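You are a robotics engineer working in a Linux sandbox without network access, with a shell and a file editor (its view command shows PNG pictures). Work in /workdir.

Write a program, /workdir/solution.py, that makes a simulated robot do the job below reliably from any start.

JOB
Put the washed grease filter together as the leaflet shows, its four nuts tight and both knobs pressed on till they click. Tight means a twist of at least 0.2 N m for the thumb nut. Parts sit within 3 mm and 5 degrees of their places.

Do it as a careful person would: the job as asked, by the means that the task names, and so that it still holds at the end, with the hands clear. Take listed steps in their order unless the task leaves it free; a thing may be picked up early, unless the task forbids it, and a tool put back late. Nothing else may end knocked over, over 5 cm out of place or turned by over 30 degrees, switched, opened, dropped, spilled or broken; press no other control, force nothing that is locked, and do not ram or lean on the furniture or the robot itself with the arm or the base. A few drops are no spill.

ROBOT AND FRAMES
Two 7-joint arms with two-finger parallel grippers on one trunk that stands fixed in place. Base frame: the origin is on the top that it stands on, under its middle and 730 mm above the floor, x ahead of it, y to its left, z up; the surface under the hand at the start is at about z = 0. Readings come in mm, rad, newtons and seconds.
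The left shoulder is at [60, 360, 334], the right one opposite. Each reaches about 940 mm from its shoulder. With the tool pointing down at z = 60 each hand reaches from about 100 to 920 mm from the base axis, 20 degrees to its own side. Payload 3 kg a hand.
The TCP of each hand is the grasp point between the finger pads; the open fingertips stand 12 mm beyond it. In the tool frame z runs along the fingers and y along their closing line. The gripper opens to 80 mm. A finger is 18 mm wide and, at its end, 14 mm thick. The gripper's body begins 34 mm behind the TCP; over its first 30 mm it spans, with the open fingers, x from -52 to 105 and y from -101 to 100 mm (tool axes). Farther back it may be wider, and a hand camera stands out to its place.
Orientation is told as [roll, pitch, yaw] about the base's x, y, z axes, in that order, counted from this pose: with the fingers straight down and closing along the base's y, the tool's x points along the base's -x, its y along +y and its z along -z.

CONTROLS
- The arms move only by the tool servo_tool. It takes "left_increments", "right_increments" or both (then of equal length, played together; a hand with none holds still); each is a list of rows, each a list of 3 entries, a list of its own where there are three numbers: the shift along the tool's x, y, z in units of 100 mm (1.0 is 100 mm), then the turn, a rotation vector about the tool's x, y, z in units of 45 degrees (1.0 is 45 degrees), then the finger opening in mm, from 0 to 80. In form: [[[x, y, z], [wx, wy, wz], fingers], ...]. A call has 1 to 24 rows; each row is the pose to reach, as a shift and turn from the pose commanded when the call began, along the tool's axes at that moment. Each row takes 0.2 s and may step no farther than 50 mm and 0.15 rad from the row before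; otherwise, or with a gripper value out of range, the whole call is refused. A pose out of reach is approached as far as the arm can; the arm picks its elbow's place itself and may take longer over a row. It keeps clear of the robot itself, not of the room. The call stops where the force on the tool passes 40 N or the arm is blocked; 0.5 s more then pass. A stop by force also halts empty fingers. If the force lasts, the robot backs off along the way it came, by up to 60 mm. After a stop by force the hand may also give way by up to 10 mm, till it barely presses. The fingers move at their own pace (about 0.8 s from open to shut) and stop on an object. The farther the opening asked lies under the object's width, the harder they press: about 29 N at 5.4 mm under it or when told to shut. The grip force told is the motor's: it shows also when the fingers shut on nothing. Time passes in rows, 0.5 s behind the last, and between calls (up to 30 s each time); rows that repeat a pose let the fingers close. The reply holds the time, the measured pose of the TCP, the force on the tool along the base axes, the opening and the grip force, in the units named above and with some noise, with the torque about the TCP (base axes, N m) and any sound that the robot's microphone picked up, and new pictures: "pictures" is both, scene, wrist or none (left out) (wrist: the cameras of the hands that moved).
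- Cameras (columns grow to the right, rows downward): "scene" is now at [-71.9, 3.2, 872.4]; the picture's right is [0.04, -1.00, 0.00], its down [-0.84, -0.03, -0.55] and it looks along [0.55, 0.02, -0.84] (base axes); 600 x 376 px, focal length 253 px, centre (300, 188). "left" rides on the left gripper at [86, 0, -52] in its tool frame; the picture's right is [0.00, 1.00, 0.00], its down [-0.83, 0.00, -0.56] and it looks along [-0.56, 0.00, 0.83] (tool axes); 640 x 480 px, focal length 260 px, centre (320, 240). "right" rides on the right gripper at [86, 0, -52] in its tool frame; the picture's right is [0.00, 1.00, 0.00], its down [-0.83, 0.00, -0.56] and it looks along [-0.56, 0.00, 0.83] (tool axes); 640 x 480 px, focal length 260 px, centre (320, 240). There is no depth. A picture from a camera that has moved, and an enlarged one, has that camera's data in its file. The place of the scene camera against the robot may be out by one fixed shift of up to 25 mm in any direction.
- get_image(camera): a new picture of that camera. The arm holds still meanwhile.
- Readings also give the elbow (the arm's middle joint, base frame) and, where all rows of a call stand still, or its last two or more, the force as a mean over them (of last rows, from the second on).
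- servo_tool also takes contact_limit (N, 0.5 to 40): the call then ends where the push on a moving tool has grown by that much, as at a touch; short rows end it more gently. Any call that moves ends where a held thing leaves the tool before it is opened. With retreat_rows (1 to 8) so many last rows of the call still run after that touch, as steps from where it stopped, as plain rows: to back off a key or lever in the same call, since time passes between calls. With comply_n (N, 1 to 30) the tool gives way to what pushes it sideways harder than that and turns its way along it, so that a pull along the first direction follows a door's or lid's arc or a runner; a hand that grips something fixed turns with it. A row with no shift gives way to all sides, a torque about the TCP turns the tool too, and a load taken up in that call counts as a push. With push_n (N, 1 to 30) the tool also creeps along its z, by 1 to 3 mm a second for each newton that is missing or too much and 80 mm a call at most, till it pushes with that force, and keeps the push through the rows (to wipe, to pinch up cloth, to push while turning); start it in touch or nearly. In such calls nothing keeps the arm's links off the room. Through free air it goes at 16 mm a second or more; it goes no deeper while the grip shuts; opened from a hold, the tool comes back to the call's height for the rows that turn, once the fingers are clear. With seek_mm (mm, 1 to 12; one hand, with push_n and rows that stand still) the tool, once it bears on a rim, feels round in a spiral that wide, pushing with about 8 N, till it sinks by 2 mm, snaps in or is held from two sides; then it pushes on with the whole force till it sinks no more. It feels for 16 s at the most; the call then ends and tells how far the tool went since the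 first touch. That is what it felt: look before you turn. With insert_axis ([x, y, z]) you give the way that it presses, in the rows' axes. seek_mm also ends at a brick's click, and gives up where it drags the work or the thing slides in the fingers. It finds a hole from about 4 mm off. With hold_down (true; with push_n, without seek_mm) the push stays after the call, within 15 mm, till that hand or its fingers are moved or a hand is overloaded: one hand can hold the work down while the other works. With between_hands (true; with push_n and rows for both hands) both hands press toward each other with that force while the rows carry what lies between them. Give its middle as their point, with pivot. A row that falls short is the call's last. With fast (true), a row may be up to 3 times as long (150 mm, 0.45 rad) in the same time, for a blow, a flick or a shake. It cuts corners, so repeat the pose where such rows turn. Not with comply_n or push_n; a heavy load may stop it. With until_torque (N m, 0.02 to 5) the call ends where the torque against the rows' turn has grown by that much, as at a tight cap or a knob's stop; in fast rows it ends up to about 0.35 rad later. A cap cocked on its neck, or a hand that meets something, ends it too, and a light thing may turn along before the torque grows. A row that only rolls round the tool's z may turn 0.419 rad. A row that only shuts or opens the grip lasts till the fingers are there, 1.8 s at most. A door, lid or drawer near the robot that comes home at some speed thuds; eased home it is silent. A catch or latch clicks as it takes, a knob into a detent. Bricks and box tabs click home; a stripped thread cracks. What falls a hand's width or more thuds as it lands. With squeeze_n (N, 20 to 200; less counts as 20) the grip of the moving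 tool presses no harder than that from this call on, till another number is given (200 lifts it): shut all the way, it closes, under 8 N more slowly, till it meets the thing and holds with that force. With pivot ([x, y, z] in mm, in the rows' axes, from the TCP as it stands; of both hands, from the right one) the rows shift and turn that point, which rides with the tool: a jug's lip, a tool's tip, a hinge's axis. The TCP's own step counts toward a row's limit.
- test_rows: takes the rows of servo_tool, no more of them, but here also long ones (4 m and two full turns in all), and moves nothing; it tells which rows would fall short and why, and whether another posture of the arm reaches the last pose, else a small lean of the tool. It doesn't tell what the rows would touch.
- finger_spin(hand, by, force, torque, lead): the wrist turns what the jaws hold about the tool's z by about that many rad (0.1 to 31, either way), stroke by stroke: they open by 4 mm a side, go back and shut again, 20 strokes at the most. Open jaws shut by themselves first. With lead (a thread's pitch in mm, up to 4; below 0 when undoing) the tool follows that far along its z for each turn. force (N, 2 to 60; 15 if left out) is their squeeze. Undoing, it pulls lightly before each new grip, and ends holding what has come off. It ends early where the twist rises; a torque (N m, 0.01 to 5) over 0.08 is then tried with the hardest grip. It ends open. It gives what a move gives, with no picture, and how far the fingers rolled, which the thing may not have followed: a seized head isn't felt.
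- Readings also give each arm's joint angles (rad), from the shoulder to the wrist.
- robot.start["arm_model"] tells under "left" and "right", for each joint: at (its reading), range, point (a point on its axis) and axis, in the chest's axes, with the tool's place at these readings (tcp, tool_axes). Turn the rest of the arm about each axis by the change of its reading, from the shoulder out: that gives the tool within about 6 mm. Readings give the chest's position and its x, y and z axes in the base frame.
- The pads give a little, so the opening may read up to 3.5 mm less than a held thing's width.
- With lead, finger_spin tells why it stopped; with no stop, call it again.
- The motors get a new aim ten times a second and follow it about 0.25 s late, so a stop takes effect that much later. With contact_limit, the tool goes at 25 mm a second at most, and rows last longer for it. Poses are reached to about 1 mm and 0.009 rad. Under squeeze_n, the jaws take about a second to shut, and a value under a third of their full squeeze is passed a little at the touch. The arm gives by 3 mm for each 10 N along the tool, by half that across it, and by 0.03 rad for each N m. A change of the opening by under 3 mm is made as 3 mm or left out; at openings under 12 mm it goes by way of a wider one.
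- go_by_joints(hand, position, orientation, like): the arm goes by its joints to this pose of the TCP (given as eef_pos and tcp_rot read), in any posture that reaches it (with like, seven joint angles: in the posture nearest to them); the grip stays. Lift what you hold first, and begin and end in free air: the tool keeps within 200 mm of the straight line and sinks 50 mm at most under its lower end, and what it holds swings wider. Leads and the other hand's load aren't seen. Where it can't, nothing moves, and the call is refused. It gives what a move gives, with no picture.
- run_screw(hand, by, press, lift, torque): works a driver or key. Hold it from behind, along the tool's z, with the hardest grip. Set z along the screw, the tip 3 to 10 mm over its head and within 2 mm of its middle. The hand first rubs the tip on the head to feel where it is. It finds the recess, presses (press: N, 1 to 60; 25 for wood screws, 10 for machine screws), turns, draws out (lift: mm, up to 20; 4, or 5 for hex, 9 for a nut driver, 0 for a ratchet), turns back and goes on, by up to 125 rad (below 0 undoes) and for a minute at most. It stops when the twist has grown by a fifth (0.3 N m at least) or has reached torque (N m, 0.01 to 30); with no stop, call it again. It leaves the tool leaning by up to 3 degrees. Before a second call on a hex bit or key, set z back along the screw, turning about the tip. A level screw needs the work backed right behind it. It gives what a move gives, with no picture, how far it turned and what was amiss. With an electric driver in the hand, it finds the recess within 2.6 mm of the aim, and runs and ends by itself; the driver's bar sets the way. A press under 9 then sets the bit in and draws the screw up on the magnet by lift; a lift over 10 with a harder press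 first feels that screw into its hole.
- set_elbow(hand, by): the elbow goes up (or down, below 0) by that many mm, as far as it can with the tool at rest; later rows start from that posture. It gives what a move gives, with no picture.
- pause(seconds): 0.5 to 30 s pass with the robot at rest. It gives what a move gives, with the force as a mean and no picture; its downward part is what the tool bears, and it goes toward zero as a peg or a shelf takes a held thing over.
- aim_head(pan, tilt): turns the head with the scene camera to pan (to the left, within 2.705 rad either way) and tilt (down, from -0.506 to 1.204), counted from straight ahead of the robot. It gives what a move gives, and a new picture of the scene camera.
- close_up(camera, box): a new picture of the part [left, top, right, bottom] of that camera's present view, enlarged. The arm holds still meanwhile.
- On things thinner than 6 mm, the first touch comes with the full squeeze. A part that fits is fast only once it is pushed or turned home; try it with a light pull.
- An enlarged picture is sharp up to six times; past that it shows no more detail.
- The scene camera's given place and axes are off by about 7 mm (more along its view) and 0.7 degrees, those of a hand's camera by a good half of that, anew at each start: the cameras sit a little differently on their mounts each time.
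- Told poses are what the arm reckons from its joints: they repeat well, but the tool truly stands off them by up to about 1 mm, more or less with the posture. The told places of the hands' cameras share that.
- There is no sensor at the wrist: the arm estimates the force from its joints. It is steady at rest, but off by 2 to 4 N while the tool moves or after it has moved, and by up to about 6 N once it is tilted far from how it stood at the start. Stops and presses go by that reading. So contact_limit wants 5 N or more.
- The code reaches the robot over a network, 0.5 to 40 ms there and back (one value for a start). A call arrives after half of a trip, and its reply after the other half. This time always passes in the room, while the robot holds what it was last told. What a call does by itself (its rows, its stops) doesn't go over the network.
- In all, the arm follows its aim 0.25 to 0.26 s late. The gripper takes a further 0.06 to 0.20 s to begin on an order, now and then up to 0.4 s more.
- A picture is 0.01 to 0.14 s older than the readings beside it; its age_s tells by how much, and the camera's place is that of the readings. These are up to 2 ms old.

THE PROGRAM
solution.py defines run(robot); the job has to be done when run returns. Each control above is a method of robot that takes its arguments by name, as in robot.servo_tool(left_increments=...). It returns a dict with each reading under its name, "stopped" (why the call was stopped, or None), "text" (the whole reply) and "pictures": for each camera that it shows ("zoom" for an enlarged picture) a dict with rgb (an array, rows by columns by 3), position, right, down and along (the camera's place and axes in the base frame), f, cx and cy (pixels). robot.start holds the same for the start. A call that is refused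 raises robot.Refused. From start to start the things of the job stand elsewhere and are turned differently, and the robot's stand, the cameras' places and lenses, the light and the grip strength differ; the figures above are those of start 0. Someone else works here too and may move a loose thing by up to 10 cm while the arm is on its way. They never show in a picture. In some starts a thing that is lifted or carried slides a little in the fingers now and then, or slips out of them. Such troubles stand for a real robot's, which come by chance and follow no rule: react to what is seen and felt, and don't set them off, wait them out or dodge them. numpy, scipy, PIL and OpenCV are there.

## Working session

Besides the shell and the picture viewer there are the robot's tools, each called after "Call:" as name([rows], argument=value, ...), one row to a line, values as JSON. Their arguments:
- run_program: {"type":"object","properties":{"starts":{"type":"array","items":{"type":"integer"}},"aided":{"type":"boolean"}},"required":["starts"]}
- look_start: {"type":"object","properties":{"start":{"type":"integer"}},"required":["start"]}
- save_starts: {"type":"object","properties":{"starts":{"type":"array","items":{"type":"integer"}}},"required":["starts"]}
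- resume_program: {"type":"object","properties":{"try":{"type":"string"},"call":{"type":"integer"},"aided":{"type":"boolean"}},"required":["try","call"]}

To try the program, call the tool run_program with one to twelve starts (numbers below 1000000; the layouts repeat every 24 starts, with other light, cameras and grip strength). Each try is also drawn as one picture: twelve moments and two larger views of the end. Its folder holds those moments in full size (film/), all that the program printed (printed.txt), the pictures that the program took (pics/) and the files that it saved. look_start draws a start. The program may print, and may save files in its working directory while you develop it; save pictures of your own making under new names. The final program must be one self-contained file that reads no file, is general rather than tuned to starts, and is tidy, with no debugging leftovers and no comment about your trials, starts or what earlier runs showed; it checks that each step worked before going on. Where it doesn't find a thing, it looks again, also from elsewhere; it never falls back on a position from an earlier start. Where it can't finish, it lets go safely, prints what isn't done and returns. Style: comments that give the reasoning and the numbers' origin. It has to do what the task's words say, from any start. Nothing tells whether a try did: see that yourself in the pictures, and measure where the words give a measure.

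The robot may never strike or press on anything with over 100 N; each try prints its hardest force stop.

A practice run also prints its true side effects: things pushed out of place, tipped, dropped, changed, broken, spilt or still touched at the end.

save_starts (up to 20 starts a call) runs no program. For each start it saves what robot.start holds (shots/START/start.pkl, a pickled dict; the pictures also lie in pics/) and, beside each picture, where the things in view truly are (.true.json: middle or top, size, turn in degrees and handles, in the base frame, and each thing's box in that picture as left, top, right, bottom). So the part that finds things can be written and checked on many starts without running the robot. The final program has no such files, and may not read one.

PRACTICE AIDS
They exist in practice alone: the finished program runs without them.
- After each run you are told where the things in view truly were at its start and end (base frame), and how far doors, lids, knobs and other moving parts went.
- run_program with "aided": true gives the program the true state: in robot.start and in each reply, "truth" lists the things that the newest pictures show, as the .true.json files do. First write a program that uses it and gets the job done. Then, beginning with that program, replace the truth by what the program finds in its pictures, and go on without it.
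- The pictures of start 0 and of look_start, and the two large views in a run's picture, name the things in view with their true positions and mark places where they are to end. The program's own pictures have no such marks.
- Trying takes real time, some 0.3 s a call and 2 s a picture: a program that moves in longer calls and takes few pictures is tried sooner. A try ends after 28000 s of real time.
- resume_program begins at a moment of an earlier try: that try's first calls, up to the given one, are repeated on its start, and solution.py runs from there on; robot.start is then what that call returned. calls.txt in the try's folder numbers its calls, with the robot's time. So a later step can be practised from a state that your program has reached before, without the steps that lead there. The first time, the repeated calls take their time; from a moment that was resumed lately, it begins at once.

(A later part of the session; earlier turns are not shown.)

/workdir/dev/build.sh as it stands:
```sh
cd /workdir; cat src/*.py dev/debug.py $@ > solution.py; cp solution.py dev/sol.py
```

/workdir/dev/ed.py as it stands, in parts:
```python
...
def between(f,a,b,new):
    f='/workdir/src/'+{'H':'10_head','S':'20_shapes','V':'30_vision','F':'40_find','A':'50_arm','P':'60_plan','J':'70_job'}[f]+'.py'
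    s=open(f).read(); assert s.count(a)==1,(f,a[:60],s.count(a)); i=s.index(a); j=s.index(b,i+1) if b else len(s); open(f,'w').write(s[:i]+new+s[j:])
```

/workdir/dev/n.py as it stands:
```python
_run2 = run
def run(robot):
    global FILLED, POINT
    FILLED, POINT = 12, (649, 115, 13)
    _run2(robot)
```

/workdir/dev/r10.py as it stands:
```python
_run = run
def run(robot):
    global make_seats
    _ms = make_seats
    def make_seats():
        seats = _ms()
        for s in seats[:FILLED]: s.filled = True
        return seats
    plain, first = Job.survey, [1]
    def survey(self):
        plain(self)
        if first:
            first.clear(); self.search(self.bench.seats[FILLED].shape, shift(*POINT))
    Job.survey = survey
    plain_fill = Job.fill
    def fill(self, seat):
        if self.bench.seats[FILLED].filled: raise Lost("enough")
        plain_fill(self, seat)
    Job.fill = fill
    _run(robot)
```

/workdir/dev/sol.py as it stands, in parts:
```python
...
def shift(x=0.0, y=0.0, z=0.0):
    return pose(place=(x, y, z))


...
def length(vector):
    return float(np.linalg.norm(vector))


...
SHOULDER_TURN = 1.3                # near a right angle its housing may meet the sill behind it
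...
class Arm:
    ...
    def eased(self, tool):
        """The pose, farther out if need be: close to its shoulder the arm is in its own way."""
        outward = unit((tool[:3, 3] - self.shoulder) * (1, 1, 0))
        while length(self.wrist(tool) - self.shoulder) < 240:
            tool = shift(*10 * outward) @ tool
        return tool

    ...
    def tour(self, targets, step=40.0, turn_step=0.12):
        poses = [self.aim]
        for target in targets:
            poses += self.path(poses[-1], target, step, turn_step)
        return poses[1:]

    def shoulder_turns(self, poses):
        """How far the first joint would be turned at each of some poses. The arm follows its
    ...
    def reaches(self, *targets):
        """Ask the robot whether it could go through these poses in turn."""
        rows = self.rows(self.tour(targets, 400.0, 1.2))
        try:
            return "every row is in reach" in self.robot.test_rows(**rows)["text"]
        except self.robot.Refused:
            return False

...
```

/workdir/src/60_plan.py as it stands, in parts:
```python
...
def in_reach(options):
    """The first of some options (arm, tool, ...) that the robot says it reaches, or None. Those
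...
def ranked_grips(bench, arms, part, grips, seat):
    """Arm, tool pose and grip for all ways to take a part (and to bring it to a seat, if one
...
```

```bash
cd /workdir; sed -n 1,330p src/70_job.py
```

```text
# ------------------------------------------------------------------- moving about and looking

CLEAR_HEIGHT = MAT_TOP + BAR_TOP + 24 + 8      # 8 mm over the knobs of the finished filter
TOUCH = 7.0                                    # N; the force reading wanders by up to 4
BRUSH = 12.0                                   # N; more than a part meets that only rubs


def corners(shape, place):
    low, high = shape.points.min(axis=0), shape.points.max(axis=0)
    return apply(place, [(x, y, z) for x in (low[0], high[0]) for y in (low[1], high[1])
                         for z in (low[2], high[2])])


def unhindered(reply):
    if reply["stopped"]:
        raise Miss(reply["stopped"])


class Worker:
    """Both arms at the bench: gets them about, and keeps what is known up to date."""

    def __init__(self, robot):
        latest = dict(robot.start)
        self.right, self.left = self.arms = [Arm(robot, side, latest) for side in ("right", "left")]
        self.bench = Bench()
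        self.refuted = []          # things that looked like parts from afar, but not close up
        self.missing = None        # the shape of a part that has gone astray, and its last pose

    def other(self, arm):
        return self.left if arm is self.right else self.right

    def raised(self, arm, tool):
        """The pose, higher if need be, so that hand and load pass over everything."""
        lowest = min(apply(place, shape.points)[:, 2].min() for shape, place in arm.bodies(tool))
        return shift(z=max(0, CLEAR_HEIGHT - lowest)) @ tool

    def rise(self, arm):
        """Up over everything. Where that leads outward, the first 30 mm still go straight."""
        top = self.raised(arm, arm.aim)
        if arm.eased(top) is not top and top[2, 3] > arm.aim[2, 3] + 30:
            unhindered(arm.move_by(30 * Z))
        if not np.allclose(arm.eased(top), arm.aim, atol=0.01):
            unhindered(arm.fly(arm.eased(top)))

    def route(self, arm, start, end):
        """Stations from one pose to another: straight, or round the leaflet."""
        leaflet = self.bench.leaflet
        if leaflet is None:
            return [end]

        def berth(stations):
            return min(separation(shape, place, LEAFLET, leaflet)
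                       for a, b in zip([start] + stations, stations)
                       for tool in arm.path(a, b) for shape, place in arm.bodies(tool))

        routes = [[end]] + [[shift(max(0, leaflet[0, 3] + ahead - tool[0, 3])) @ tool
                             for tool in (start, end)] + [end] for ahead in (100, 160, 220)]
        return max(routes, key=lambda stations: min(berth(stations), 20))

    def cross(self, arm, target):
        """Up, across and down to a pose in free air. Tells whether the arm got there."""
        self.rise(arm)
        for station in self.route(arm, arm.aim, arm.eased(self.raised(arm, target))) + [target]:
            if not np.allclose(station, arm.aim, atol=0.01):
                unhindered(arm.fly(station))
        return arm.error(target) < 8

    def untwist(self, arm):
        """By its joints the tool may sink 50 mm and stray, so it first rises over the height
        of the leaflet. A flipped wrist only gets there with the fingers pointing outward."""
        place, yaw = arm.shoulder + (560, 0, 10), heading(-arm.tool[:3, 0])
        ways = [tool_at(place)] + [shift(*place) @ turn(-lean * Y) @ tool_at((0, 0, 0), yaw)
                                   for lean in (0, 0.3, 0.6, 0.9)]
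        self.cross(arm, next(filter(arm.reaches, ways), ways[-1]))
        if arm.tool[2, 3] > 2 * CLEAR_HEIGHT:
            arm.untwist(place)

    def go(self, arm, target):
        """Go to a pose in free air, in a better posture if need be."""
        if arm.twisted and not arm.load and length(target[:3, 3] - arm.aim[:3, 3]) > 100:
            self.untwist(arm)
        if not self.cross(arm, target):
            self.untwist(arm)
            if not self.cross(arm, target):
                raise Miss("a pose was out of reach")

    def travel(self, arm, target):
        """Go to a pose, or near it, after the other arm has made way."""
        other = self.other(arm)
        if length(other.aim[:3, 3] - target[:3, 3]) < 400 or other.aim[1, 3] * other.sign < 200:
            self.park(other)
        self.go(arm, arm.eased(target))

    def park(self, arm):
        self.go(arm, tool_at((560, 620 * arm.sign, 300)))

    def overview(self, arm, x, y, z):
        """A wide view from a station. Pitched by 0.3 rad, the camera looks nearly straight
        down, and the open fingers stay at the picture's edge."""
        arm.opening = 80.0
        self.travel(arm, tool_at((x, y, z), 0, 0.3))
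        view = arm.look_wide()
        if not arm.calibrated:
            mount = find_mount(View(view.picture), arm.gap)
            if mount is not None:
                arm.mount, arm.calibrated, view.mount = mount, True, mount
        return view

    def survey(self):
        """Find frame, mat, leaflet and parts. As a rule one view from each side shows all."""
        views = []
        for arm, x, y in ((self.right, 500, -330), (self.left, 500, 230), (self.right, 450, -50),
                          (self.left, 600, 50), (self.right, 400, -250), (self.left, 400, 300)):
            views.append(self.overview(arm, x, y, 410))
            if len(views) > 1 and self.note_furnishings(views):
                break
        else:
            raise Miss("frame, mat or leaflet wasn't found")
        self.bench.loose = [part for part in self.bench.loose if part.fallen and part.misses < 3]
        for view in views:
            self.note_parts(view)

    def note_furnishings(self, views):
        bench = self.bench
        frames = list(filter(None, (find_frame(view, bench) for view in views)))
        if not frames:
            return False
        bench.frame = self.fit_frame(views, max(frames, key=lambda fit: fit.score).place).place
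        if bench.mat is None:
            mat = find_mat(views, bench.frame)
            bench.mat = mat and mat.place
        if bench.mat is not None:
            nearest = sorted(views, key=lambda view: abs(view.eye[1] - bench.frame[1, 3]))
            leaflet = find_leaflet(nearest, bench.mat)
            bench.leaflet = leaflet.place if leaflet else bench.leaflet
        return bench.leaflet is not None

    def fit_frame(self, views, guess, others=()):
        """The frame stands level on the mat; only the arm's own errors make it seem not to."""
        level = shift(*guess[:2, 3], MAT_TOP) @ turn(heading(guess[:3, 0]) * Z)
        return Fit(FRAME, level, views, (3, 2, 1.2, 0.8, 0.6), (4, 4, 1, 0.004, 0.004, 0.02),
                   self.bench.seated(level) + list(others))

    def note_parts(self, view):
        bench = self.bench
        screens = [(FRAME_BLOCK, bench.frame), (LEAFLET, bench.leaflet)] + bench.seated(bench.frame)
        for found in find_parts(view, bench.mat, screens):
            rivals = [part for part in bench.loose if overlap(found, part)]
            found.merit /= 1 + sum(part.shape is found.shape and overlap(found, part)
                                   for part in self.refuted)
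            if all(found.merit > part.merit for part in rivals):
                bench.loose = [part for part in bench.loose if part not in rivals] + [found]
        # More of a kind than there are seats for can't be: the least sure ones are mistakes.
        bench.loose.sort(key=lambda part: -part.merit)
        bench.loose = [part for i, part in enumerate(bench.loose)
                       if sum(better.shape is part.shape for better in bench.loose[:i])
                       < bench.wanted(part.shape)]
        log("parts", " ".join("%s%.1f(%d %d)" % (p.shape.name[0], p.merit, *p.middle[:2]) for p in bench.loose))

    def search(self, shape, last):
        """Look from three sides for a part that has fallen or been moved. Tells if it's found."""
        point = apply(last, shape.middle)
        x, y = np.clip(point[0], 450, 660), point[1]
        arm, views = self.left if y > 0 else self.right, []
        arm.opening = 80.0
        for dx, dy in ((-30, 70), (70, 0), (-30, -70)):
            self.travel(arm, tool_at((x + dx, y + dy, 260), 0, 0.3))
            views.append(arm.look(np.array([[*point[:2], RIM]]), 120 + shape.size[0] / 2))
        fit = find_fallen(views, shape, last, self.bench.things() + [(MAT, self.bench.mat)])
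        dump("search", views=views, shape=shape, point=last, things=self.bench.things() + [(MAT, self.bench.mat)])
        for view in views: keep(view, [(shape, fit.place)] if fit else [])
        if fit:
            self.bench.loose = [part for part in self.bench.loose
                                if part.merit > 0.45 or not overlap(fit, part)]
            self.bench.loose.append(Part(shape, fit.place, 1.0, fallen=True))
        return bool(fit)

    def find(self, seat):
        """The part to take for a seat: first one that may lie in the way, else the nearest.
        If none is surely known, look from more stations."""
        bench = self.bench
        goal = (bench.frame @ seat.place)[:3, 3]
        # Over the mat: both halves, the middle, the far edge, both ends, the near edge.
        stations = [apply(bench.mat, (x, y, 0)) for x, y in (
            (0, -300), (0, 300), (60, 0), (130, -250), (130, 250), (0, -520), (0, 520),
            (-130, -300), (-130, 300))]
        nooks = ([bench.mat @ shift(y=y) for y in (-480, 480, -240, 240)]
                 + [bench.frame @ shift(x) for x in (-80, 80)])
        while True:
            best = max((part for part in bench.loose if part.shape is seat.shape), default=None,
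                       key=lambda part: min(part.merit, 0.5) + 0.5 * part.fallen
                       - length(part.middle - goal) / 5e3 - 0.1 * part.misses)
            if best and (best.merit > 0.35 or not nooks):
                return best
            if stations:
                x, y, _ = stations.pop(0)
                self.note_parts(self.overview(self.left if y > 0 else self.right, x, y, 320))
            elif nooks:
                self.search(seat.shape, nooks.pop())
            else:
                raise Lost(f"no {seat.shape.name} can be found")

    def inspect(self, arm, part, roughly):
        """Fit a loose part anew in a close view. If it isn't there, it is struck off."""
        bench, shape = self.bench, part.shape
        view = arm.look(corners(shape, part.place), 25 if roughly else 12)
        guesses = [part.place]
        if roughly and not part.fallen:
            guesses = [shift(x, y) @ way for way in ways_to_lie(shape, part.place, bench.mat)
                       for x in (-6, 0, 6) for y in (-6, 0, 6)]
        fit = best_fit(shape, guesses, [view], (3, 2, 1.5) if roughly else (1.5,), (1.2, 0.8, 0.6),
                       others=bench.things(part), **resting(shape, part.place))
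        log("inspect", shape.name, round(fit.support, 2), show(fit.place), "was", show(part.place))
        keep(view, [(shape, fit.place)])
        if fit.support < (0.35 if part.fallen else 0.5):
            bench.loose.remove(part)
            self.refuted.append(part)
            self.missing = shape, part.place
            raise Miss(f"a {shape.name} doesn't lie as it was thought to")
        part.place, part.merit = fit.place, max(part.merit, fit.support)
        if shape is BAR:
            part.place = along_bar(fit.place, [view], bench.things(part))
        if shape in ROUND and abs(fit.place[2, 2]) > 0.99:      # the fit's tilt is just noise
            part.place = turned_about(fit.place, fit.middle,
                                      swing(fit.place[:3, 2], np.sign(fit.place[2, 2]) * Z))

    def inspect_load(self, arm, view=None):
        """Fit the held part anew. The pads leave it free to slide and turn in their plane."""
        shape, tool = arm.load.shape, arm.tool
        if not arm.holds:
            raise Miss(f"the {shape.name} has left the fingers")
        if shape in ROUND or view is None:
            view = arm.look(corners(shape, tool @ arm.held), 8)
        options = dict(slack=(6, 1, 1.5, 0.02, 0.1, 0.02), axes=tool[:3, :3])
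        fit = best_fit(shape, [tool @ shift(x, 0, z) @ arm.held for x in (0, -4, 4) for z in (0, 4)],
                       [view], (2.5, 1.5), (1, 0.7, 0.5), **options)
        if fit.support < 0.55:
            slid = [tool @ shift(x, 0, z) @ turn(pitch * Y) @ arm.held for x in range(-15, 16, 5)
                    for z in (-4, 0, 4, 8) for pitch in (0, -0.15, 0.15, -0.4, 0.4)]
            fit = best_fit(shape, [fit.place] + slid, [view], (3, 2, 1.5), (1, 0.7, 0.5), **options)
        if shape is BAR:
            fit.place = along_bar(fit.place, [arm.look(apply(fit.place, [PIN_TOP * Z, BAR_THICKNESS * Z]), 14)])
        log("load", round(fit.support, 2), show(inverse(tool) @ fit.place @ inverse(arm.held)), "in hand", show(inverse(tool) @ fit.place @ DOWN)[:16], "gap", arm.gap)
        keep(view, [(shape, fit.place)])
        if fit.support < 0.3:
            raise Miss(f"the {shape.name} doesn't show in the fingers")
        arm.held = inverse(tool) @ fit.place

    def inspect_frame(self, arm):
        """Fit the frame, and the load if there is one, in the same view."""
        view = arm.look_all()
        if arm.load:
            self.inspect_load(arm, view)
        fit = self.fit_frame([view], self.bench.frame, arm.bodies(arm.tool)[1:])
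        log("frame", round(fit.support, 2), len(fit.points), show(inverse(self.bench.frame) @ fit.place), "q3", arm.read("joint angles")[2], "sag", round(arm.elbow(arm.wrist(arm.tool))[2] - arm.read("elbow")[2]))
        keep(view, [(FRAME, fit.place)])
        if fit.support < 0.35:
            raise Miss("the frame isn't where it was")
        self.bench.frame = fit.place
        return view


# ------------------------------------------------------------------------------------ job

THREAD_PITCH = 1.0
TWIST = 0.3                        # N m: the 0.2 asked for, and what the reading may be off
FIRM = 30.0                        # N: what the stiffest push fits take


class Job(Worker):
    def work(self):
        for seat in self.bench.seats:
            rounds = 0
            while not seat.filled:
                rounds += 1
                if rounds > 12:    # a nut on its head takes three; the rest is for mishaps
                    raise Lost(f"a {seat.shape.name} doesn't get to its place")
                try:
                    if self.bench.leaflet is None:
                        self.survey()
                    self.fill(seat)
                except Miss as miss:
                    print(f"Trying again: {miss}.")
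                    self.recover(seat)

    def fill(self, seat):
        part = self.find(seat)
        arm, direct = self.pick(part, seat)
        if part.fallen or not direct:
            self.lift(arm)
        if not direct:
            if part.shape not in ROUND and arm.held[2, 2] > -0.7:
                arm = self.hand_over(arm)
            self.lay_aside(arm)
            self.park(arm)         # or the robot would say that the other arm can't get there
            return
        way = best_seating(self.bench, arm, seat, arm.grasp)[1]
        {SHORT: self.lay_baffle, LONG: self.lay_baffle, BAR: self.put_over, NUT: self.screw_nut,
         KNOB: self.press_knob}[seat.shape](arm, seat, way)
        self.confirm(arm, seat, way)

    def recover(self, seat):
        """Empty the hands. Look for what has gone astray, or else at everything afresh. A part
        that is still unaccounted for may lie in the frame, in the way of the next."""
        bench = self.bench
        for _ in range(2):
            try:
                for arm in self.arms:
                    self.free_hand(arm)
                if not (self.missing and self.search(*self.missing)):
                    self.survey()
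                self.missing = None
                if sum(part.shape is seat.shape for part in bench.loose) < bench.wanted(seat.shape):
                    self.search(seat.shape, bench.frame @ seat.place)
                return
            except Miss as miss:
                print(f"While starting over: {miss}.")

    def free_hand(self, arm):
        arm.aim = arm.tool
        try:
            if arm.holds:
                self.lift(arm)
                self.lay_aside(arm)
        finally:
            if arm.holds:          # no better place was found, so set it down where it is
                self.lower(arm, -arm.tool[2, 3] * Z)
            if arm.load:
                self.let_go(arm)
```

```bash
cd /workdir; sed -n 331,640p src/70_job.py; sh dev/build.sh dev/r10.py dev/n.py
```

```text
    def lower(self, arm, vector):
        """Move gently, till a touch at the latest. Tells how much of the way was left."""
        goal = arm.tool[:3, 3] + vector
        arm.move_by(vector, 2.0, contact_limit=TOUCH)
        return float((goal - arm.tool[:3, 3]) @ unit(vector))

    def let_go(self, arm):
        """Open the fingers. The part counts as astray till it is seen again."""
        self.missing = arm.load.shape, arm.tool @ arm.held
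        arm.grip(arm.grasp.release)
        arm.load = None

    # -- taking up and laying aside

    def pick(self, part, seat):
        """Take a part up. Gives the arm, and whether it can go straight to the seat."""
        bench = self.bench
        part.misses += 1
        try:
            arm, grip, _ = plan_pick(bench, self.arms, part, seat)
            above = shift(z=95) @ part.place @ grip.tool
        except Miss:               # a close look may yet show a way
            arm = min(self.arms, key=lambda arm: abs(length(part.middle - arm.shoulder) - 550))
            above = tool_at(part.middle + (40, 0, 170), 0, 0.3)
        arm.opening = 60.0
        self.travel(arm, above)
        self.inspect(arm, part, roughly=True)
        arm, grip, direct = plan_pick(bench, self.arms, part, seat)
        log("pick", arm.side, direct, show(grip.tool @ DOWN), grip.opening)
        tool = part.place @ grip.tool
        if arm.error(shift(z=45) @ tool) > 70:
            self.travel(arm, shift(z=80) @ tool)
        arm.opening = grip.opening
        unhindered(arm.move(tool @ shift(z=-45)))
        before = part.middle
        self.inspect(arm, part, roughly=False)
        # A round part's turn about its own axis is of no account.
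        tool = shift(*part.middle - before) @ tool if part.shape in ROUND else part.place @ grip.tool
        unhindered(arm.move(tool @ shift(z=-24)))
        arm.settle(tool @ shift(z=-24))
        if self.lower(arm, 24 * tool[:3, 2]) > 4:
            raise Miss(f"the fingers met something on their way to a {part.shape.name}")
        arm.grip(0, squeeze_n=200)
        log("shut", arm.gap, arm.read("grasp_force"), show(inverse(tool) @ arm.tool))
        arm.load, arm.grasp = part, grip
        arm.held = grip.squared if arm.gap < grip.width + 1 else inverse(grip.tool)
        bench.loose.remove(part)
        if not arm.holds:
            raise Miss(f"the fingers didn't close on the {part.shape.name}")
        return arm, direct

    def lift(self, arm):
        """Up with a load that may be caught on something. It then turns in the pads and hangs
        lower, so it is measured before it goes sideways."""
        self.rise(arm)
        try:
            self.inspect_load(arm)
        except Miss:
            if not arm.holds:
                raise

    def hand_over(self, giver):
        """Turn a baffle or bar the right way up. Gives the arm that holds it in the end."""
        taker = self.other(giver)
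        self.park(taker)
        offer, grip = plan_handover(self.bench, giver, taker)
        self.go(giver, offer)
        self.inspect_load(giver)
        tool = giver.tool @ giver.held @ grip.tool
        taker.opening = grip.opening
        self.go(taker, tool @ shift(z=-60))
        if self.lower(taker, 60 * tool[:3, 2]) < 4:
            taker.grip(0, squeeze_n=200)
        log("handover", show(offer @ DOWN), show(tool @ DOWN), show(inverse(tool) @ taker.tool), taker.gap, taker.read("wrist_force"), giver.read("joint angles"), taker.read("joint angles"))
        taker.load, taker.grasp, taker.held = giver.load, grip, grip.squared
        keeper, leaver = (taker, giver) if taker.holds else (giver, taker)
        leaver.grip(60)
        leaver.load = None
        unhindered(leaver.move(leaver.aim @ shift(z=-80)))
        self.park(leaver)
        return keeper

    def lay_aside(self, arm):
        part = arm.load
        tool = plan_aside(self.bench, arm)
        log("aside", show(tool @ DOWN), "part", show(tool @ arm.held))
        self.travel(arm, shift(z=14) @ tool)
        arm.settle(shift(z=14) @ tool)
        self.lower(arm, -14 * Z)
        if not arm.holds:
            raise Miss(f"the {part.shape.name} has left the fingers")
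        self.bench.loose.append(Part(part.shape, arm.tool @ arm.held, 1.0))
        arm.grip(arm.grasp.opening)
        arm.load = None

    # -- putting in

    def holding(self, arm, place):
        """The tool's pose that holds the load at a pose given in the frame's axes."""
        return self.bench.frame @ place @ inverse(arm.held)

    def astray(self, arm, way):
        """The load's pose in the axes of its seat."""
        return inverse(self.bench.frame @ way) @ arm.tool @ arm.held

    def line_up(self, arm, way, entry):
        """Go to where the load is about to meet the frame, and measure there once more."""
        if crowding(self.bench, arm, arm.grasp.release, self.holding(arm, way)) == np.inf:
            raise Miss(f"the {arm.load.shape.name} has slid too far in the fingers")
        unhindered(arm.move(self.holding(arm, entry), 6.0, contact_limit=BRUSH))
        if arm.load.shape in (SHORT, LONG):
            self.inspect_frame(arm)
        else:                      # too little of the frame shows from here
            self.inspect_load(arm)
        if arm.error(self.holding(arm, entry)) > 3:
            unhindered(arm.move(self.holding(arm, entry)))
        arm.settle(self.holding(arm, entry))

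    def lay_baffle(self, arm, seat, way):
        """A baffle has about a millimetre of play along its length, and the motors aim no finer
        than that. So the end under the camera goes in first, slanting and short of its wall;
        it slides up to the wall, and then the other end comes down."""
        toward, half = np.sign(arm.held[0, 0]), seat.shape.size[0] / 2
        inside = (UPPER_LEDGE if seat.shape is SHORT else RIM) - seat.place[2, 3] - 4

        def slanted(slant, short_by, height):
            return way @ turned_about(shift(-toward * short_by, 0, height),
                                      (toward * half, 0, height), turn(toward * slant * Y))

        entry = slanted(0.1, 1.5, seat.lead_in + 3)
        stages = [slanted(0.1, 1.5, z) for z in np.linspace(seat.lead_in + 1, inside, 7)]
        stages += [slanted(0.1, -0.3, inside)] * 2
        stages += [slanted(0.1 * part, -0.3, inside * part) for part in np.linspace(1, 0, 7)[1:]]
        stages += [slanted(0, 0, -1)]
        self.travel(arm, self.raised(arm, self.holding(arm, entry)))
        self.inspect_frame(arm)
        for _ in range(3):
            self.line_up(arm, way, entry)
            offset = arm.aim @ inverse(self.holding(arm, entry))
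            reply = arm.follow([offset @ self.holding(arm, stage) for stage in stages],
                               contact_limit=BRUSH)
            if reply["stopped"] and self.astray(arm, way)[2, 3] < 8:
                self.push(arm, 6, comply_n=3)          # it is in, but rubs on a wall
            self.inspect_frame(arm)
            log("seated", reply["stopped"], arm.read("wrist_force"), show(self.astray(arm, way)))
            # Caught on a ledge or tooth, an end would be 8 mm up at least.
            if apply(self.astray(arm, way), [half * X, -half * X])[:, 2].max() < 5.5:
                return
            unhindered(arm.move_by(20 * Z, 10.0))
        raise Miss(f"the {seat.shape.name} doesn't go in")

    def push(self, arm, force, **options):
        reply = arm.call("servo_tool", **arm.rows([arm.aim] * 5), push_n=force, **options)
        arm.aim = arm.tool
        log("push", force, options, reply["stopped"], reply.get("heard"), reply.get(f"the {arm.side} tool went since the first touch"))
        return reply

    def put_over(self, arm, seat, way):
        """Lower a bar, nut or knob over its studs or pin till it bears. Gives its height."""
        ends = np.array([X, -X]) * STUD_X * (seat.shape is BAR)

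        def is_over():
            return apply(self.astray(arm, way), ends)[:, 2].max() < seat.lead_in - 4.5

        if seat.shape in ROUND and length(self.astray(arm, way)[:2, 3]) < 4 and is_over():
            return self.astray(arm, way)[2, 3]         # it was let go there before
        entry = shift(z=seat.lead_in + 4) @ way
        for along in (0, 4, -4):   # the frame's ends show little, so it may be off lengthwise
            above = self.raised(arm, self.holding(arm, entry))
            if seat.shape is BAR:  # from here the camera sees the farther studs past the bar
                above = shift(*(self.bench.frame - above)[:2, 3] / 2, 25) @ above @ shift(-70)
            self.travel(arm, above)
            self.inspect_frame(arm)
            self.travel(arm, self.raised(arm, self.holding(arm, entry)))
            self.line_up(arm, way, shift(along) @ entry)
            self.lower(arm, -(seat.lead_in + 5) * Z)
            log("lowered", arm.read("wrist_force"), show(self.astray(arm, way)))
            if not is_over():
                self.push(arm, 8, seek_mm=4 if seat.shape is BAR else 3)
            if seat.shape is BAR and self.astray(arm, way)[2, 3] > 3:
                self.push(arm, 10, comply_n=3)         # it rubs on the studs
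                self.inspect_load(arm)                 # or has turned, with one end caught
            log("over", is_over(), show(self.astray(arm, way)))
            if is_over():
                return self.astray(arm, way)[2, 3]
            self.lift(arm)
        raise Miss(f"the {seat.shape.name} doesn't go on")

    def screw_nut(self, arm, seat, way):
        """The nut slips 10 mm over the stud, and then has some seven turns of thread to go."""
        height = self.put_over(arm, seat, way)
        # Pads that took the nut squarely tell its axis better than the camera does.
        axis = apply(arm.tool @ arm.held, NUT.size[2] * Z)
        if length(axis[:2] - arm.tool[:2, 3]) < 2.5:
            axis[:2] = arm.tool[:2, 3]
        self.let_go(arm)
        unhindered(arm.move(tool_at(axis, heading(-arm.tool[:3, 0]))))
        self.tighten(arm, axis, height)

    def tighten(self, arm, axis, height):
        """Turn the nut down, stroke by stroke. The grip is light at first, so that it slips
        before it harms the thread. The nut is tight when the twist has stopped two firm strokes.
        Not every stroke on a tight nut ends so, since a weak grip slips at about that twist."""
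        first, last = self.sweep(arm, axis - height * Z)
        lowest, opening = axis[2] - height + 0.5, NUT.size[0] + 8
        sunk, stops, arm.opening = 0.0, 0, opening
        for _ in range(int(14 * 2 * np.pi / (first - last))):       # twice the turns it takes
            firm = sunk > height - 3
            unhindered(arm.roll(axis, first, 0))
            arm.grip(0, squeeze_n=40 if firm else 20)
            if abs(arm.gap - NUT.size[0]) > 3.5:
                raise Miss("the thumb nut isn't between the fingers")
            sink = min(axis[2] - lowest, THREAD_PITCH * (first - last) / (2 * np.pi))
            reply = arm.roll(axis, last, sink, until_torque=TWIST)
            sunk += THREAD_PITCH * (first - arm.lean_and_twist(arm.tool)[1]) / (2 * np.pi)
            # The arm gives by 0.15 mm for each newton sideways, which tells of an axis that is off.
            force = np.array(arm.read("wrist_force")) * (1, 1, 0)
            log("stroke", sunk, firm, arm.gap, arm.read("wrist_force"), arm.tool[:3, 3], reply["stopped"])
            axis = np.r_[axis[:2], max(arm.tool[2, 3], lowest)] + 0.12 * force * (length(force) > 5)
            arm.grip(opening, squeeze_n=200)
            stops += firm and "torque grew" in (reply["stopped"] or "")
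            if stops == 2:
                break
        if not stops:
            raise Miss("the thumb nut doesn't come tight")

    def sweep(self, arm, place):
        """The longest run of twists in which the hand is free at a place: from and to."""
        twists = np.linspace(2.6, -2.6, 27)
        runs = [[]]
        for twist in twists:
            tool = tool_at(place, arm.mid_yaw(place) + twist)
            if separation(make_hand(40.0), tool, LEAFLET, self.bench.leaflet) > 6:
                runs[-1].append(twist)
            else:
                runs.append([])
        run = max(runs, key=len)
        if len(run) < 3:
            raise Miss("there is no room to turn the thumb nut")
        return run[0], run[-1]

    def press_knob(self, arm, seat, way):
        """The knob slips over the pin till 1 mm is left, and snaps home under a firm push."""
        self.put_over(arm, seat, way)
        if self.push(arm, FIRM, comply_n=3).get("heard"):
            return
        # The pads may have slid along the knob. Shut fingertips on its top can't.
        self.let_go(arm)
        top = apply(self.bench.frame @ way, KNOB.size[2] * Z)
        unhindered(arm.move(tool_at(top + 20 * Z, heading(-arm.tool[:3, 0]))))
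        arm.grip(0)
        self.lower(arm, -12 * Z)
        if not self.push(arm, FIRM).get("heard"):
            print("A knob was pressed on twice, but no click was heard.")

    def confirm(self, arm, seat, way):
        """Let go, and see that the part sits where it should. One view can't tell an end that
        is raised from one that is nearer, so there are two, 70 mm apart across the part, and
        more if those leave a doubt."""
        if arm.load:
            self.let_go(arm)
        unhindered(arm.move_by(50 * Z))
        views, above = [arm.look_all()], arm.aim
        inward = np.sign(apply(inverse(above), self.bench.frame[:3, 3])[1]) or 1
        for step in ((0, 70 * inward, -60), (-70, 0, -100), (0, -50 * inward, -80)):
            self.travel(arm, above @ shift(*step))
            views.append(arm.look_all())
            if self.sits(seat.shape, way, views[-2:]):
                seat.filled, self.missing = True, None
                return
        raise Miss(f"the {seat.shape.name} doesn't sit in its place")

    def sits(self, shape, way, views):
        """Whether some views show a part at its seat. What the fits are off by is allowed for:
        a part that is caught on something is at least 8 mm too high, and a nut or knob at the
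        right height can't be beside its stud or pin by less than 11 mm."""
        bench = self.bench
        frame = self.fit_frame(views, bench.frame, [(shape, bench.frame @ way)])
        if frame.support < 0.35:
            return False
        bench.frame = frame.place
        goal, ends = bench.frame @ way, shape.size[0] / 2 * np.array([X, -X])
        guesses = [shift(z=z) @ goal for z in (0, 4, 8, 16)]
        if shape in ROUND:
            guesses += [shift(x, y) @ goal for x in (-4, 0, 4) for y in (-4, 0, 4) if x or y]
        else:                      # either end may be caught
            guesses += [goal @ turned_about(np.eye(4), end, turn(np.sign(end[0]) * z / shape.size[0] * Y))
                        for end in ends for z in (8, 16, 25)]
        fit = best_fit(shape, guesses, views, (2, 1.5), (1, 0.7, 0.5),
                       slack=(1.5, 1.5, 2, 0.02, 0.02, 0.02), others=bench.things())
        log("confirm", shape.name, round(fit.support, 2), show(inverse(goal) @ fit.place), "frame", frame.support)
        for view in views: keep(view, [(shape, fit.place)])
        off = np.abs(apply(inverse(goal) @ fit.place, ends) - ends)
        return fit.support > 0.35 and (off < ((7, 7, 4.5) if shape in ROUND else (4.5, 3, 4.5))).all()


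def run(robot):
    job = Job(robot)
    try:
        job.work()
    except Lost as reason:
        print(f"Giving up: {reason}.")
    for arm in job.arms:
        try:
            job.free_hand(arm)
            job.park(arm)
        except Miss as miss:
            print(f"While clearing away: {miss}.")
    missing = [seat.shape.name for seat in job.bench.seats if not seat.filled]
    print("Not done: " + ", ".join(missing) + "." if missing else "The filter is together.")
```

```bash
cd /workdir; cat dev/ed.py; PYTHONPATH=dev python3 - <<'E'
from ed import *
between("P", 'def in_reach(options):', 'def ranked_grips(', '''def in_reach(options):
    """The first of some options (arm, tool, ...) that the robot says it reaches, or None. If it
    would turn the shoulder too far, the next thirty are searched for a better one. Where a lean
    has been refused twice, the rest with that lean aren't asked about."""
    best, least_turn, patience, refused = None, np.inf, 30, []
    for option in options:
        arm, tool = option[:2]
        if sum(other is arm and length(axis - tool[:3, 2]) < 0.05 for other, axis in refused) > 1:
            continue
        way = arm.eased(shift(z=90) @ tool), tool
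        shoulder_turn = max(arm.shoulder_turns(arm.tour(way, 60.0, 0.2))[-3:])
        if shoulder_turn < least_turn:
            if arm.reaches(*way):
                best, least_turn = option, shoulder_turn
            else:
                refused.append((arm, tool[:3, 2]))
        patience -= best is not None
        if least_turn < SHOULDER_TURN or not patience or len(refused) == 40:
            break
    return best


''')
E
sed -n '/^def in_reach/,/^def ranked/p' src/60_plan.py; sh dev/build.sh dev/r10.py dev/n.py; python3 -c "import solution"
```

```text
def sub(f,a,b):
    f='/workdir/src/'+{'H':'10_head','S':'20_shapes','V':'30_vision','F':'40_find','A':'50_arm','P':'60_plan','J':'70_job'}[f]+'.py'
    s=open(f).read(); assert s.count(a)==1,(f,a[:60],s.count(a)); open(f,'w').write(s.replace(a,b))
def between(f,a,b,new):
    f='/workdir/src/'+{'H':'10_head','S':'20_shapes','V':'30_vision','F':'40_find','A':'50_arm','P':'60_plan','J':'70_job'}[f]+'.py'
    s=open(f).read(); assert s.count(a)==1,(f,a[:60],s.count(a)); i=s.index(a); j=s.index(b,i+1) if b else len(s); open(f,'w').write(s[:i]+new+s[j:])
def in_reach(options):
    """The first of some options (arm, tool, ...) that the robot says it reaches, or None. If it
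    would turn the shoulder too far, the next thirty are searched for a better one. Where a lean
    has been refused twice, the rest with that lean aren't asked about."""
    best, least_turn, patience, refused = None, np.inf, 30, []
    for option in options:
        arm, tool = option[:2]
        if sum(other is arm and length(axis - tool[:3, 2]) < 0.05 for other, axis in refused) > 1:
            continue
        way = arm.eased(shift(z=90) @ tool), tool
        shoulder_turn = max(arm.shoulder_turns(arm.tour(way, 60.0, 0.2))[-3:])
        if shoulder_turn < least_turn:
            if arm.reaches(*way):
                best, least_turn = option, shoulder_turn
            else:
                refused.append((arm, tool[:3, 2]))
        patience -= best is not None
        if least_turn < SHOULDER_TURN or not patience or len(refused) == 40:
            break
    return best


def ranked_grips(bench, arms, part, grips, seat):
```

Call:
resume_program(try="035_start27", call=409)

```text
start 27: the program ran to its end; ended at 784 s after 158 calls; force stops 0; side effects: none; picture: runs/038_start27/film.png
truly, at the start (base frame, mm): filter frame middle [499.0, -154.0, 37.0], turned 90.0 degrees; short baffle middle [693.0, -411.0, 16.0], turned -180.0 degrees; short baffle middle [627.0, -411.0, 16.0], turned -180.0 degrees; short baffle middle [534.0, -573.0, 16.0], turned 1.0 degrees; short baffle middle [495.0, -412.0, 16.0], turned -180.0 degrees; short baffle middle [429.0, -413.0, 16.0], turned -180.0 degrees; long baffle middle [657.0, 119.0, 16.0], turned -180.0 degrees; long baffle middle [587.0, 119.0, 16.0], turned -180.0 degrees; long baffle middle [517.0, 118.0, 16.0], turned -180.0 degrees; long baffle middle [412.0, 127.0, 16.0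], turned 173.0 degrees; clamp bar middle [694.0, -153.0, 18.0], turned 90.0 degrees; clamp bar middle [638.0, -153.0, 18.0], turned 90.0 degrees; lifting knob middle [670.0, -532.0, 20.0], turned 63.0 degrees; lifting knob middle [435.0, -575.0, 20.0], turned -126.0 degrees; thumb nut middle [707.0, 266.0, 16.0], turned -163.0 degrees; thumb nut middle [367.0, 280.0, 13.0], turned 4.0 degrees
truly, at the end (base frame, mm): filter frame middle [499.0, -154.0, 37.0], turned 90.0 degrees; short baffle middle [498.0, -98.0, 24.0], turned -90.0 degrees; short baffle middle [500.0, -210.0, 24.0], turned -89.0 degrees; short baffle middle [498.0, -154.0, 24.0], turned 90.0 degrees; short baffle middle [500.0, -266.0, 24.0], turned -90.0 degrees; short baffle middle [498.0, -42.0, 24.0], turned 91.0 degrees; long baffle middle [499.0, -126.0, 32.0], turned 90.0 degrees; long baffle middle [497.0, -71.0, 32.0], turned -90.0 degrees; long baffle middle [500.0, -238.0, 32.0], turned -90.0 degrees; long baffle middle [498.0, -182.0, 32.0], turned -89.0 degrees; clamp bar middle [572.0, -155.0, 50.0], turned 90.0 degrees; clamp bar middle [425.0, -155.0, 49.0], turned 90.0 degrees; lifting knob middle [670.0, -532.0, 20.0], turned 63.0 degrees; lifting knob middle [435.0, -575.0, 20.0], turned -126.0 degrees; thumb nut middle [707.0, 266.0, 16.0], turned -163.0 degrees; thumb nut middle [367.0, 280.0, 13.0], turned 4.0 degrees
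Giving up: enough.
Not done: thumb nut, thumb nut, knob, knob.
```

```bash
cd /workdir; cut -c1-220 runs/038_start27/log.txt | head -90
```

```text
  44 parts k0.8(433 -577) k0.8(669 -534) t0.7(649 112) t0.2(742 221)
  58 parts k0.8(433 -577) k0.8(669 -534) t0.8(706 267) t0.7(649 112) t0.5(363 279)
  84 fallen [(0.74, 80, 57, False, '(649 115 14)', 'roll -4')]
k1 k2 k3   91 inspect thumb nut 0.91 (648.7 114.4 24.7|179.9 -1.2 1.0) was (649.0 112.1 24.1|-178.5 -0.5 -2.1)
k4   93 pick left False (0.9 -2.1 0.1|117.8 -79.9 54.9) 39.0
  94 inspect thumb nut 0.94 (649.1 114.8 25.3|179.1 -1.7 -0.7) was (648.8 114.4 24.7|180.0 -1.2 0.0)
k5  102 shut 25.1 25.8 (-0.6 -0.6 -0.2|-0.2 0.1 0.1)
 105 load 0.88 (2.2 -0.2 0.1|-0.0 -5.6 -0.0) in hand (3.6 -0.2 1.9|11 gap 25.1
k6  112 aside (592.9 160.9 24.9|15.7 -27.2 58.6) part (592.0 159.0 21.5|-96.7 7.0 -39.2)
 118 elbow left 24.21 [ 1.2  0.6 -0.8] [ 0.9  0.5 -0.5] 6.24 (1.1 0.3 0.2|-0.2 0.1 0.0) None
 122 elbow left 21.96 [ 1.1  0.7 -0.7] [ 0.9  0.6 -0.5] 4.68 (1.7 0.3 -0.3|-0.2 0.3 0.1) None
 134 elbow left 21.96 [ 1.2  0.6 -0.8] [ 0.9  0.5 -0.5] 3.41 (0.1 0.2 0.6|0.0 -0.1 0.0) None
 142 inspect thumb nut 0.77 (583.6 163.6 20.4|-70.8 54.0 12.3) was (591.6 158.6 23.3|-96.5 6.7 -39.2)
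k7  143 pick left False (-2.8 -2.8 12.9|15.2 -36.8 43.2) 39.0
 145 inspect thumb nut 0.75 (584.1 163.4 21.0|-71.0 54.6 11.8) was (583.6 163.6 20.4|-70.8 54.0 12.3)
k8  153 shut 24.8 25.9 (-0.3 -0.4 0.1|0.1 0.1 0.1)
 156 load 0.79 (2.1 -0.2 -1.0|-0.1 -1.0 0.1) in hand (6.9 -0.2 11.6|1 gap 24.8
k9  180 aside (628.1 91.0 24.4|-23.5 -23.5 -87.8) part (627.9 91.2 10.9|4.0 9.1 -134.7)
 215 inspect thumb nut 0.69 (628.6 90.4 8.6|1.5 -1.1 3.2) was (627.2 91.4 10.8|4.2 9.1 -134.5)
k10  217 pick left True (0.0 0.0 14.5|0.0 0.0 -75.0) 39.0
 220 inspect thumb nut 0.79 (628.2 89.5 9.6|-3.0 -1.8 5.8) was (628.4 90.1 8.6|-0.0 0.0 3.2)
k11  226 shut 25.4 26.2 (-0.3 -0.3 0.9|0.1 -0.2 0.1)
 238 load 0.8 (0.7 0.0 -0.1|0.3 -1.7 0.0) in hand (0.3 -0.1 14.4|1 gap 25.4
k12  238 frame 0.62 150 (1.6 0.1 1.8|-0.1 0.1 0.2) q3 -0.03 sag 1
k13  244 load 0.78 (0.6 -0.1 -0.6|-0.0 2.2 0.0) in hand (1.4 -0.1 13.8|- gap 25.4
k14  251 lowered [-3.9, 0.7, 1.1] (0.4 -0.8 16.8|-0.2 -0.0 0.0)
 261 push 8 {'seek_mm': 3} stop5: it sank and bears again None [-0.7, 1.3, -8.8]
 261 over True (-0.4 -0.3 7.5|-0.5 -0.2 0.0)
 281 stroke 0.83 False 25.4 [-4.2, 6.4, 1.7] [ 426.2 -295.6   72.3] None
 298 stroke 1.66 False 25.4 [-1.2, 1.8, 2.2] [ 426.2 -295.5   72.2] None
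 314 stroke 2.48 False 25.4 [-2.5, 1.4, 1.8] [ 426.2 -295.5   71.8] None
 336 stroke 3.2 False 25.4 [-1.8, 1.1, 0.8] [ 426.3 -295.3   71.4] stop14: the torque grew by the 
 354 stroke 4.03 False 24.8 [-3.3, 2.2, 0.4] [ 426.  -295.7   70.6] None
 374 stroke 4.86 False 24.8 [1.0, 0.8, 1.9] [ 426.1 -295.9   70.2] None
 396 stroke 5.69 True 24.6 [-1.5, 1.3, 1.2] [ 426.1 -295.8   69.7] None
 418 stroke 6.4 True 25.4 [-2.4, 1.9, 1.2] [ 426.9 -295.9   69.2] stop15: the torque grew by the 
 438 stroke 6.96 True 24.6 [-3.6, 2.3, 3.1] [ 425.7 -295.3   68.5] stop12: the torque grew by the 
 444 confirm thumb nut 0.68 (0.2 1.2 0.3|0.0 0.3 0.0) frame 0.93
k15 k16  444 >> Giving up: enough.
 451 >> Not done: thumb nut, thumb nut, knob, knob.
```

```bash
cd /workdir; sh dev/build.sh; python3 -c "import solution"; rm -rf src_039; cp -r src src_039
```

```text
(no output)
```

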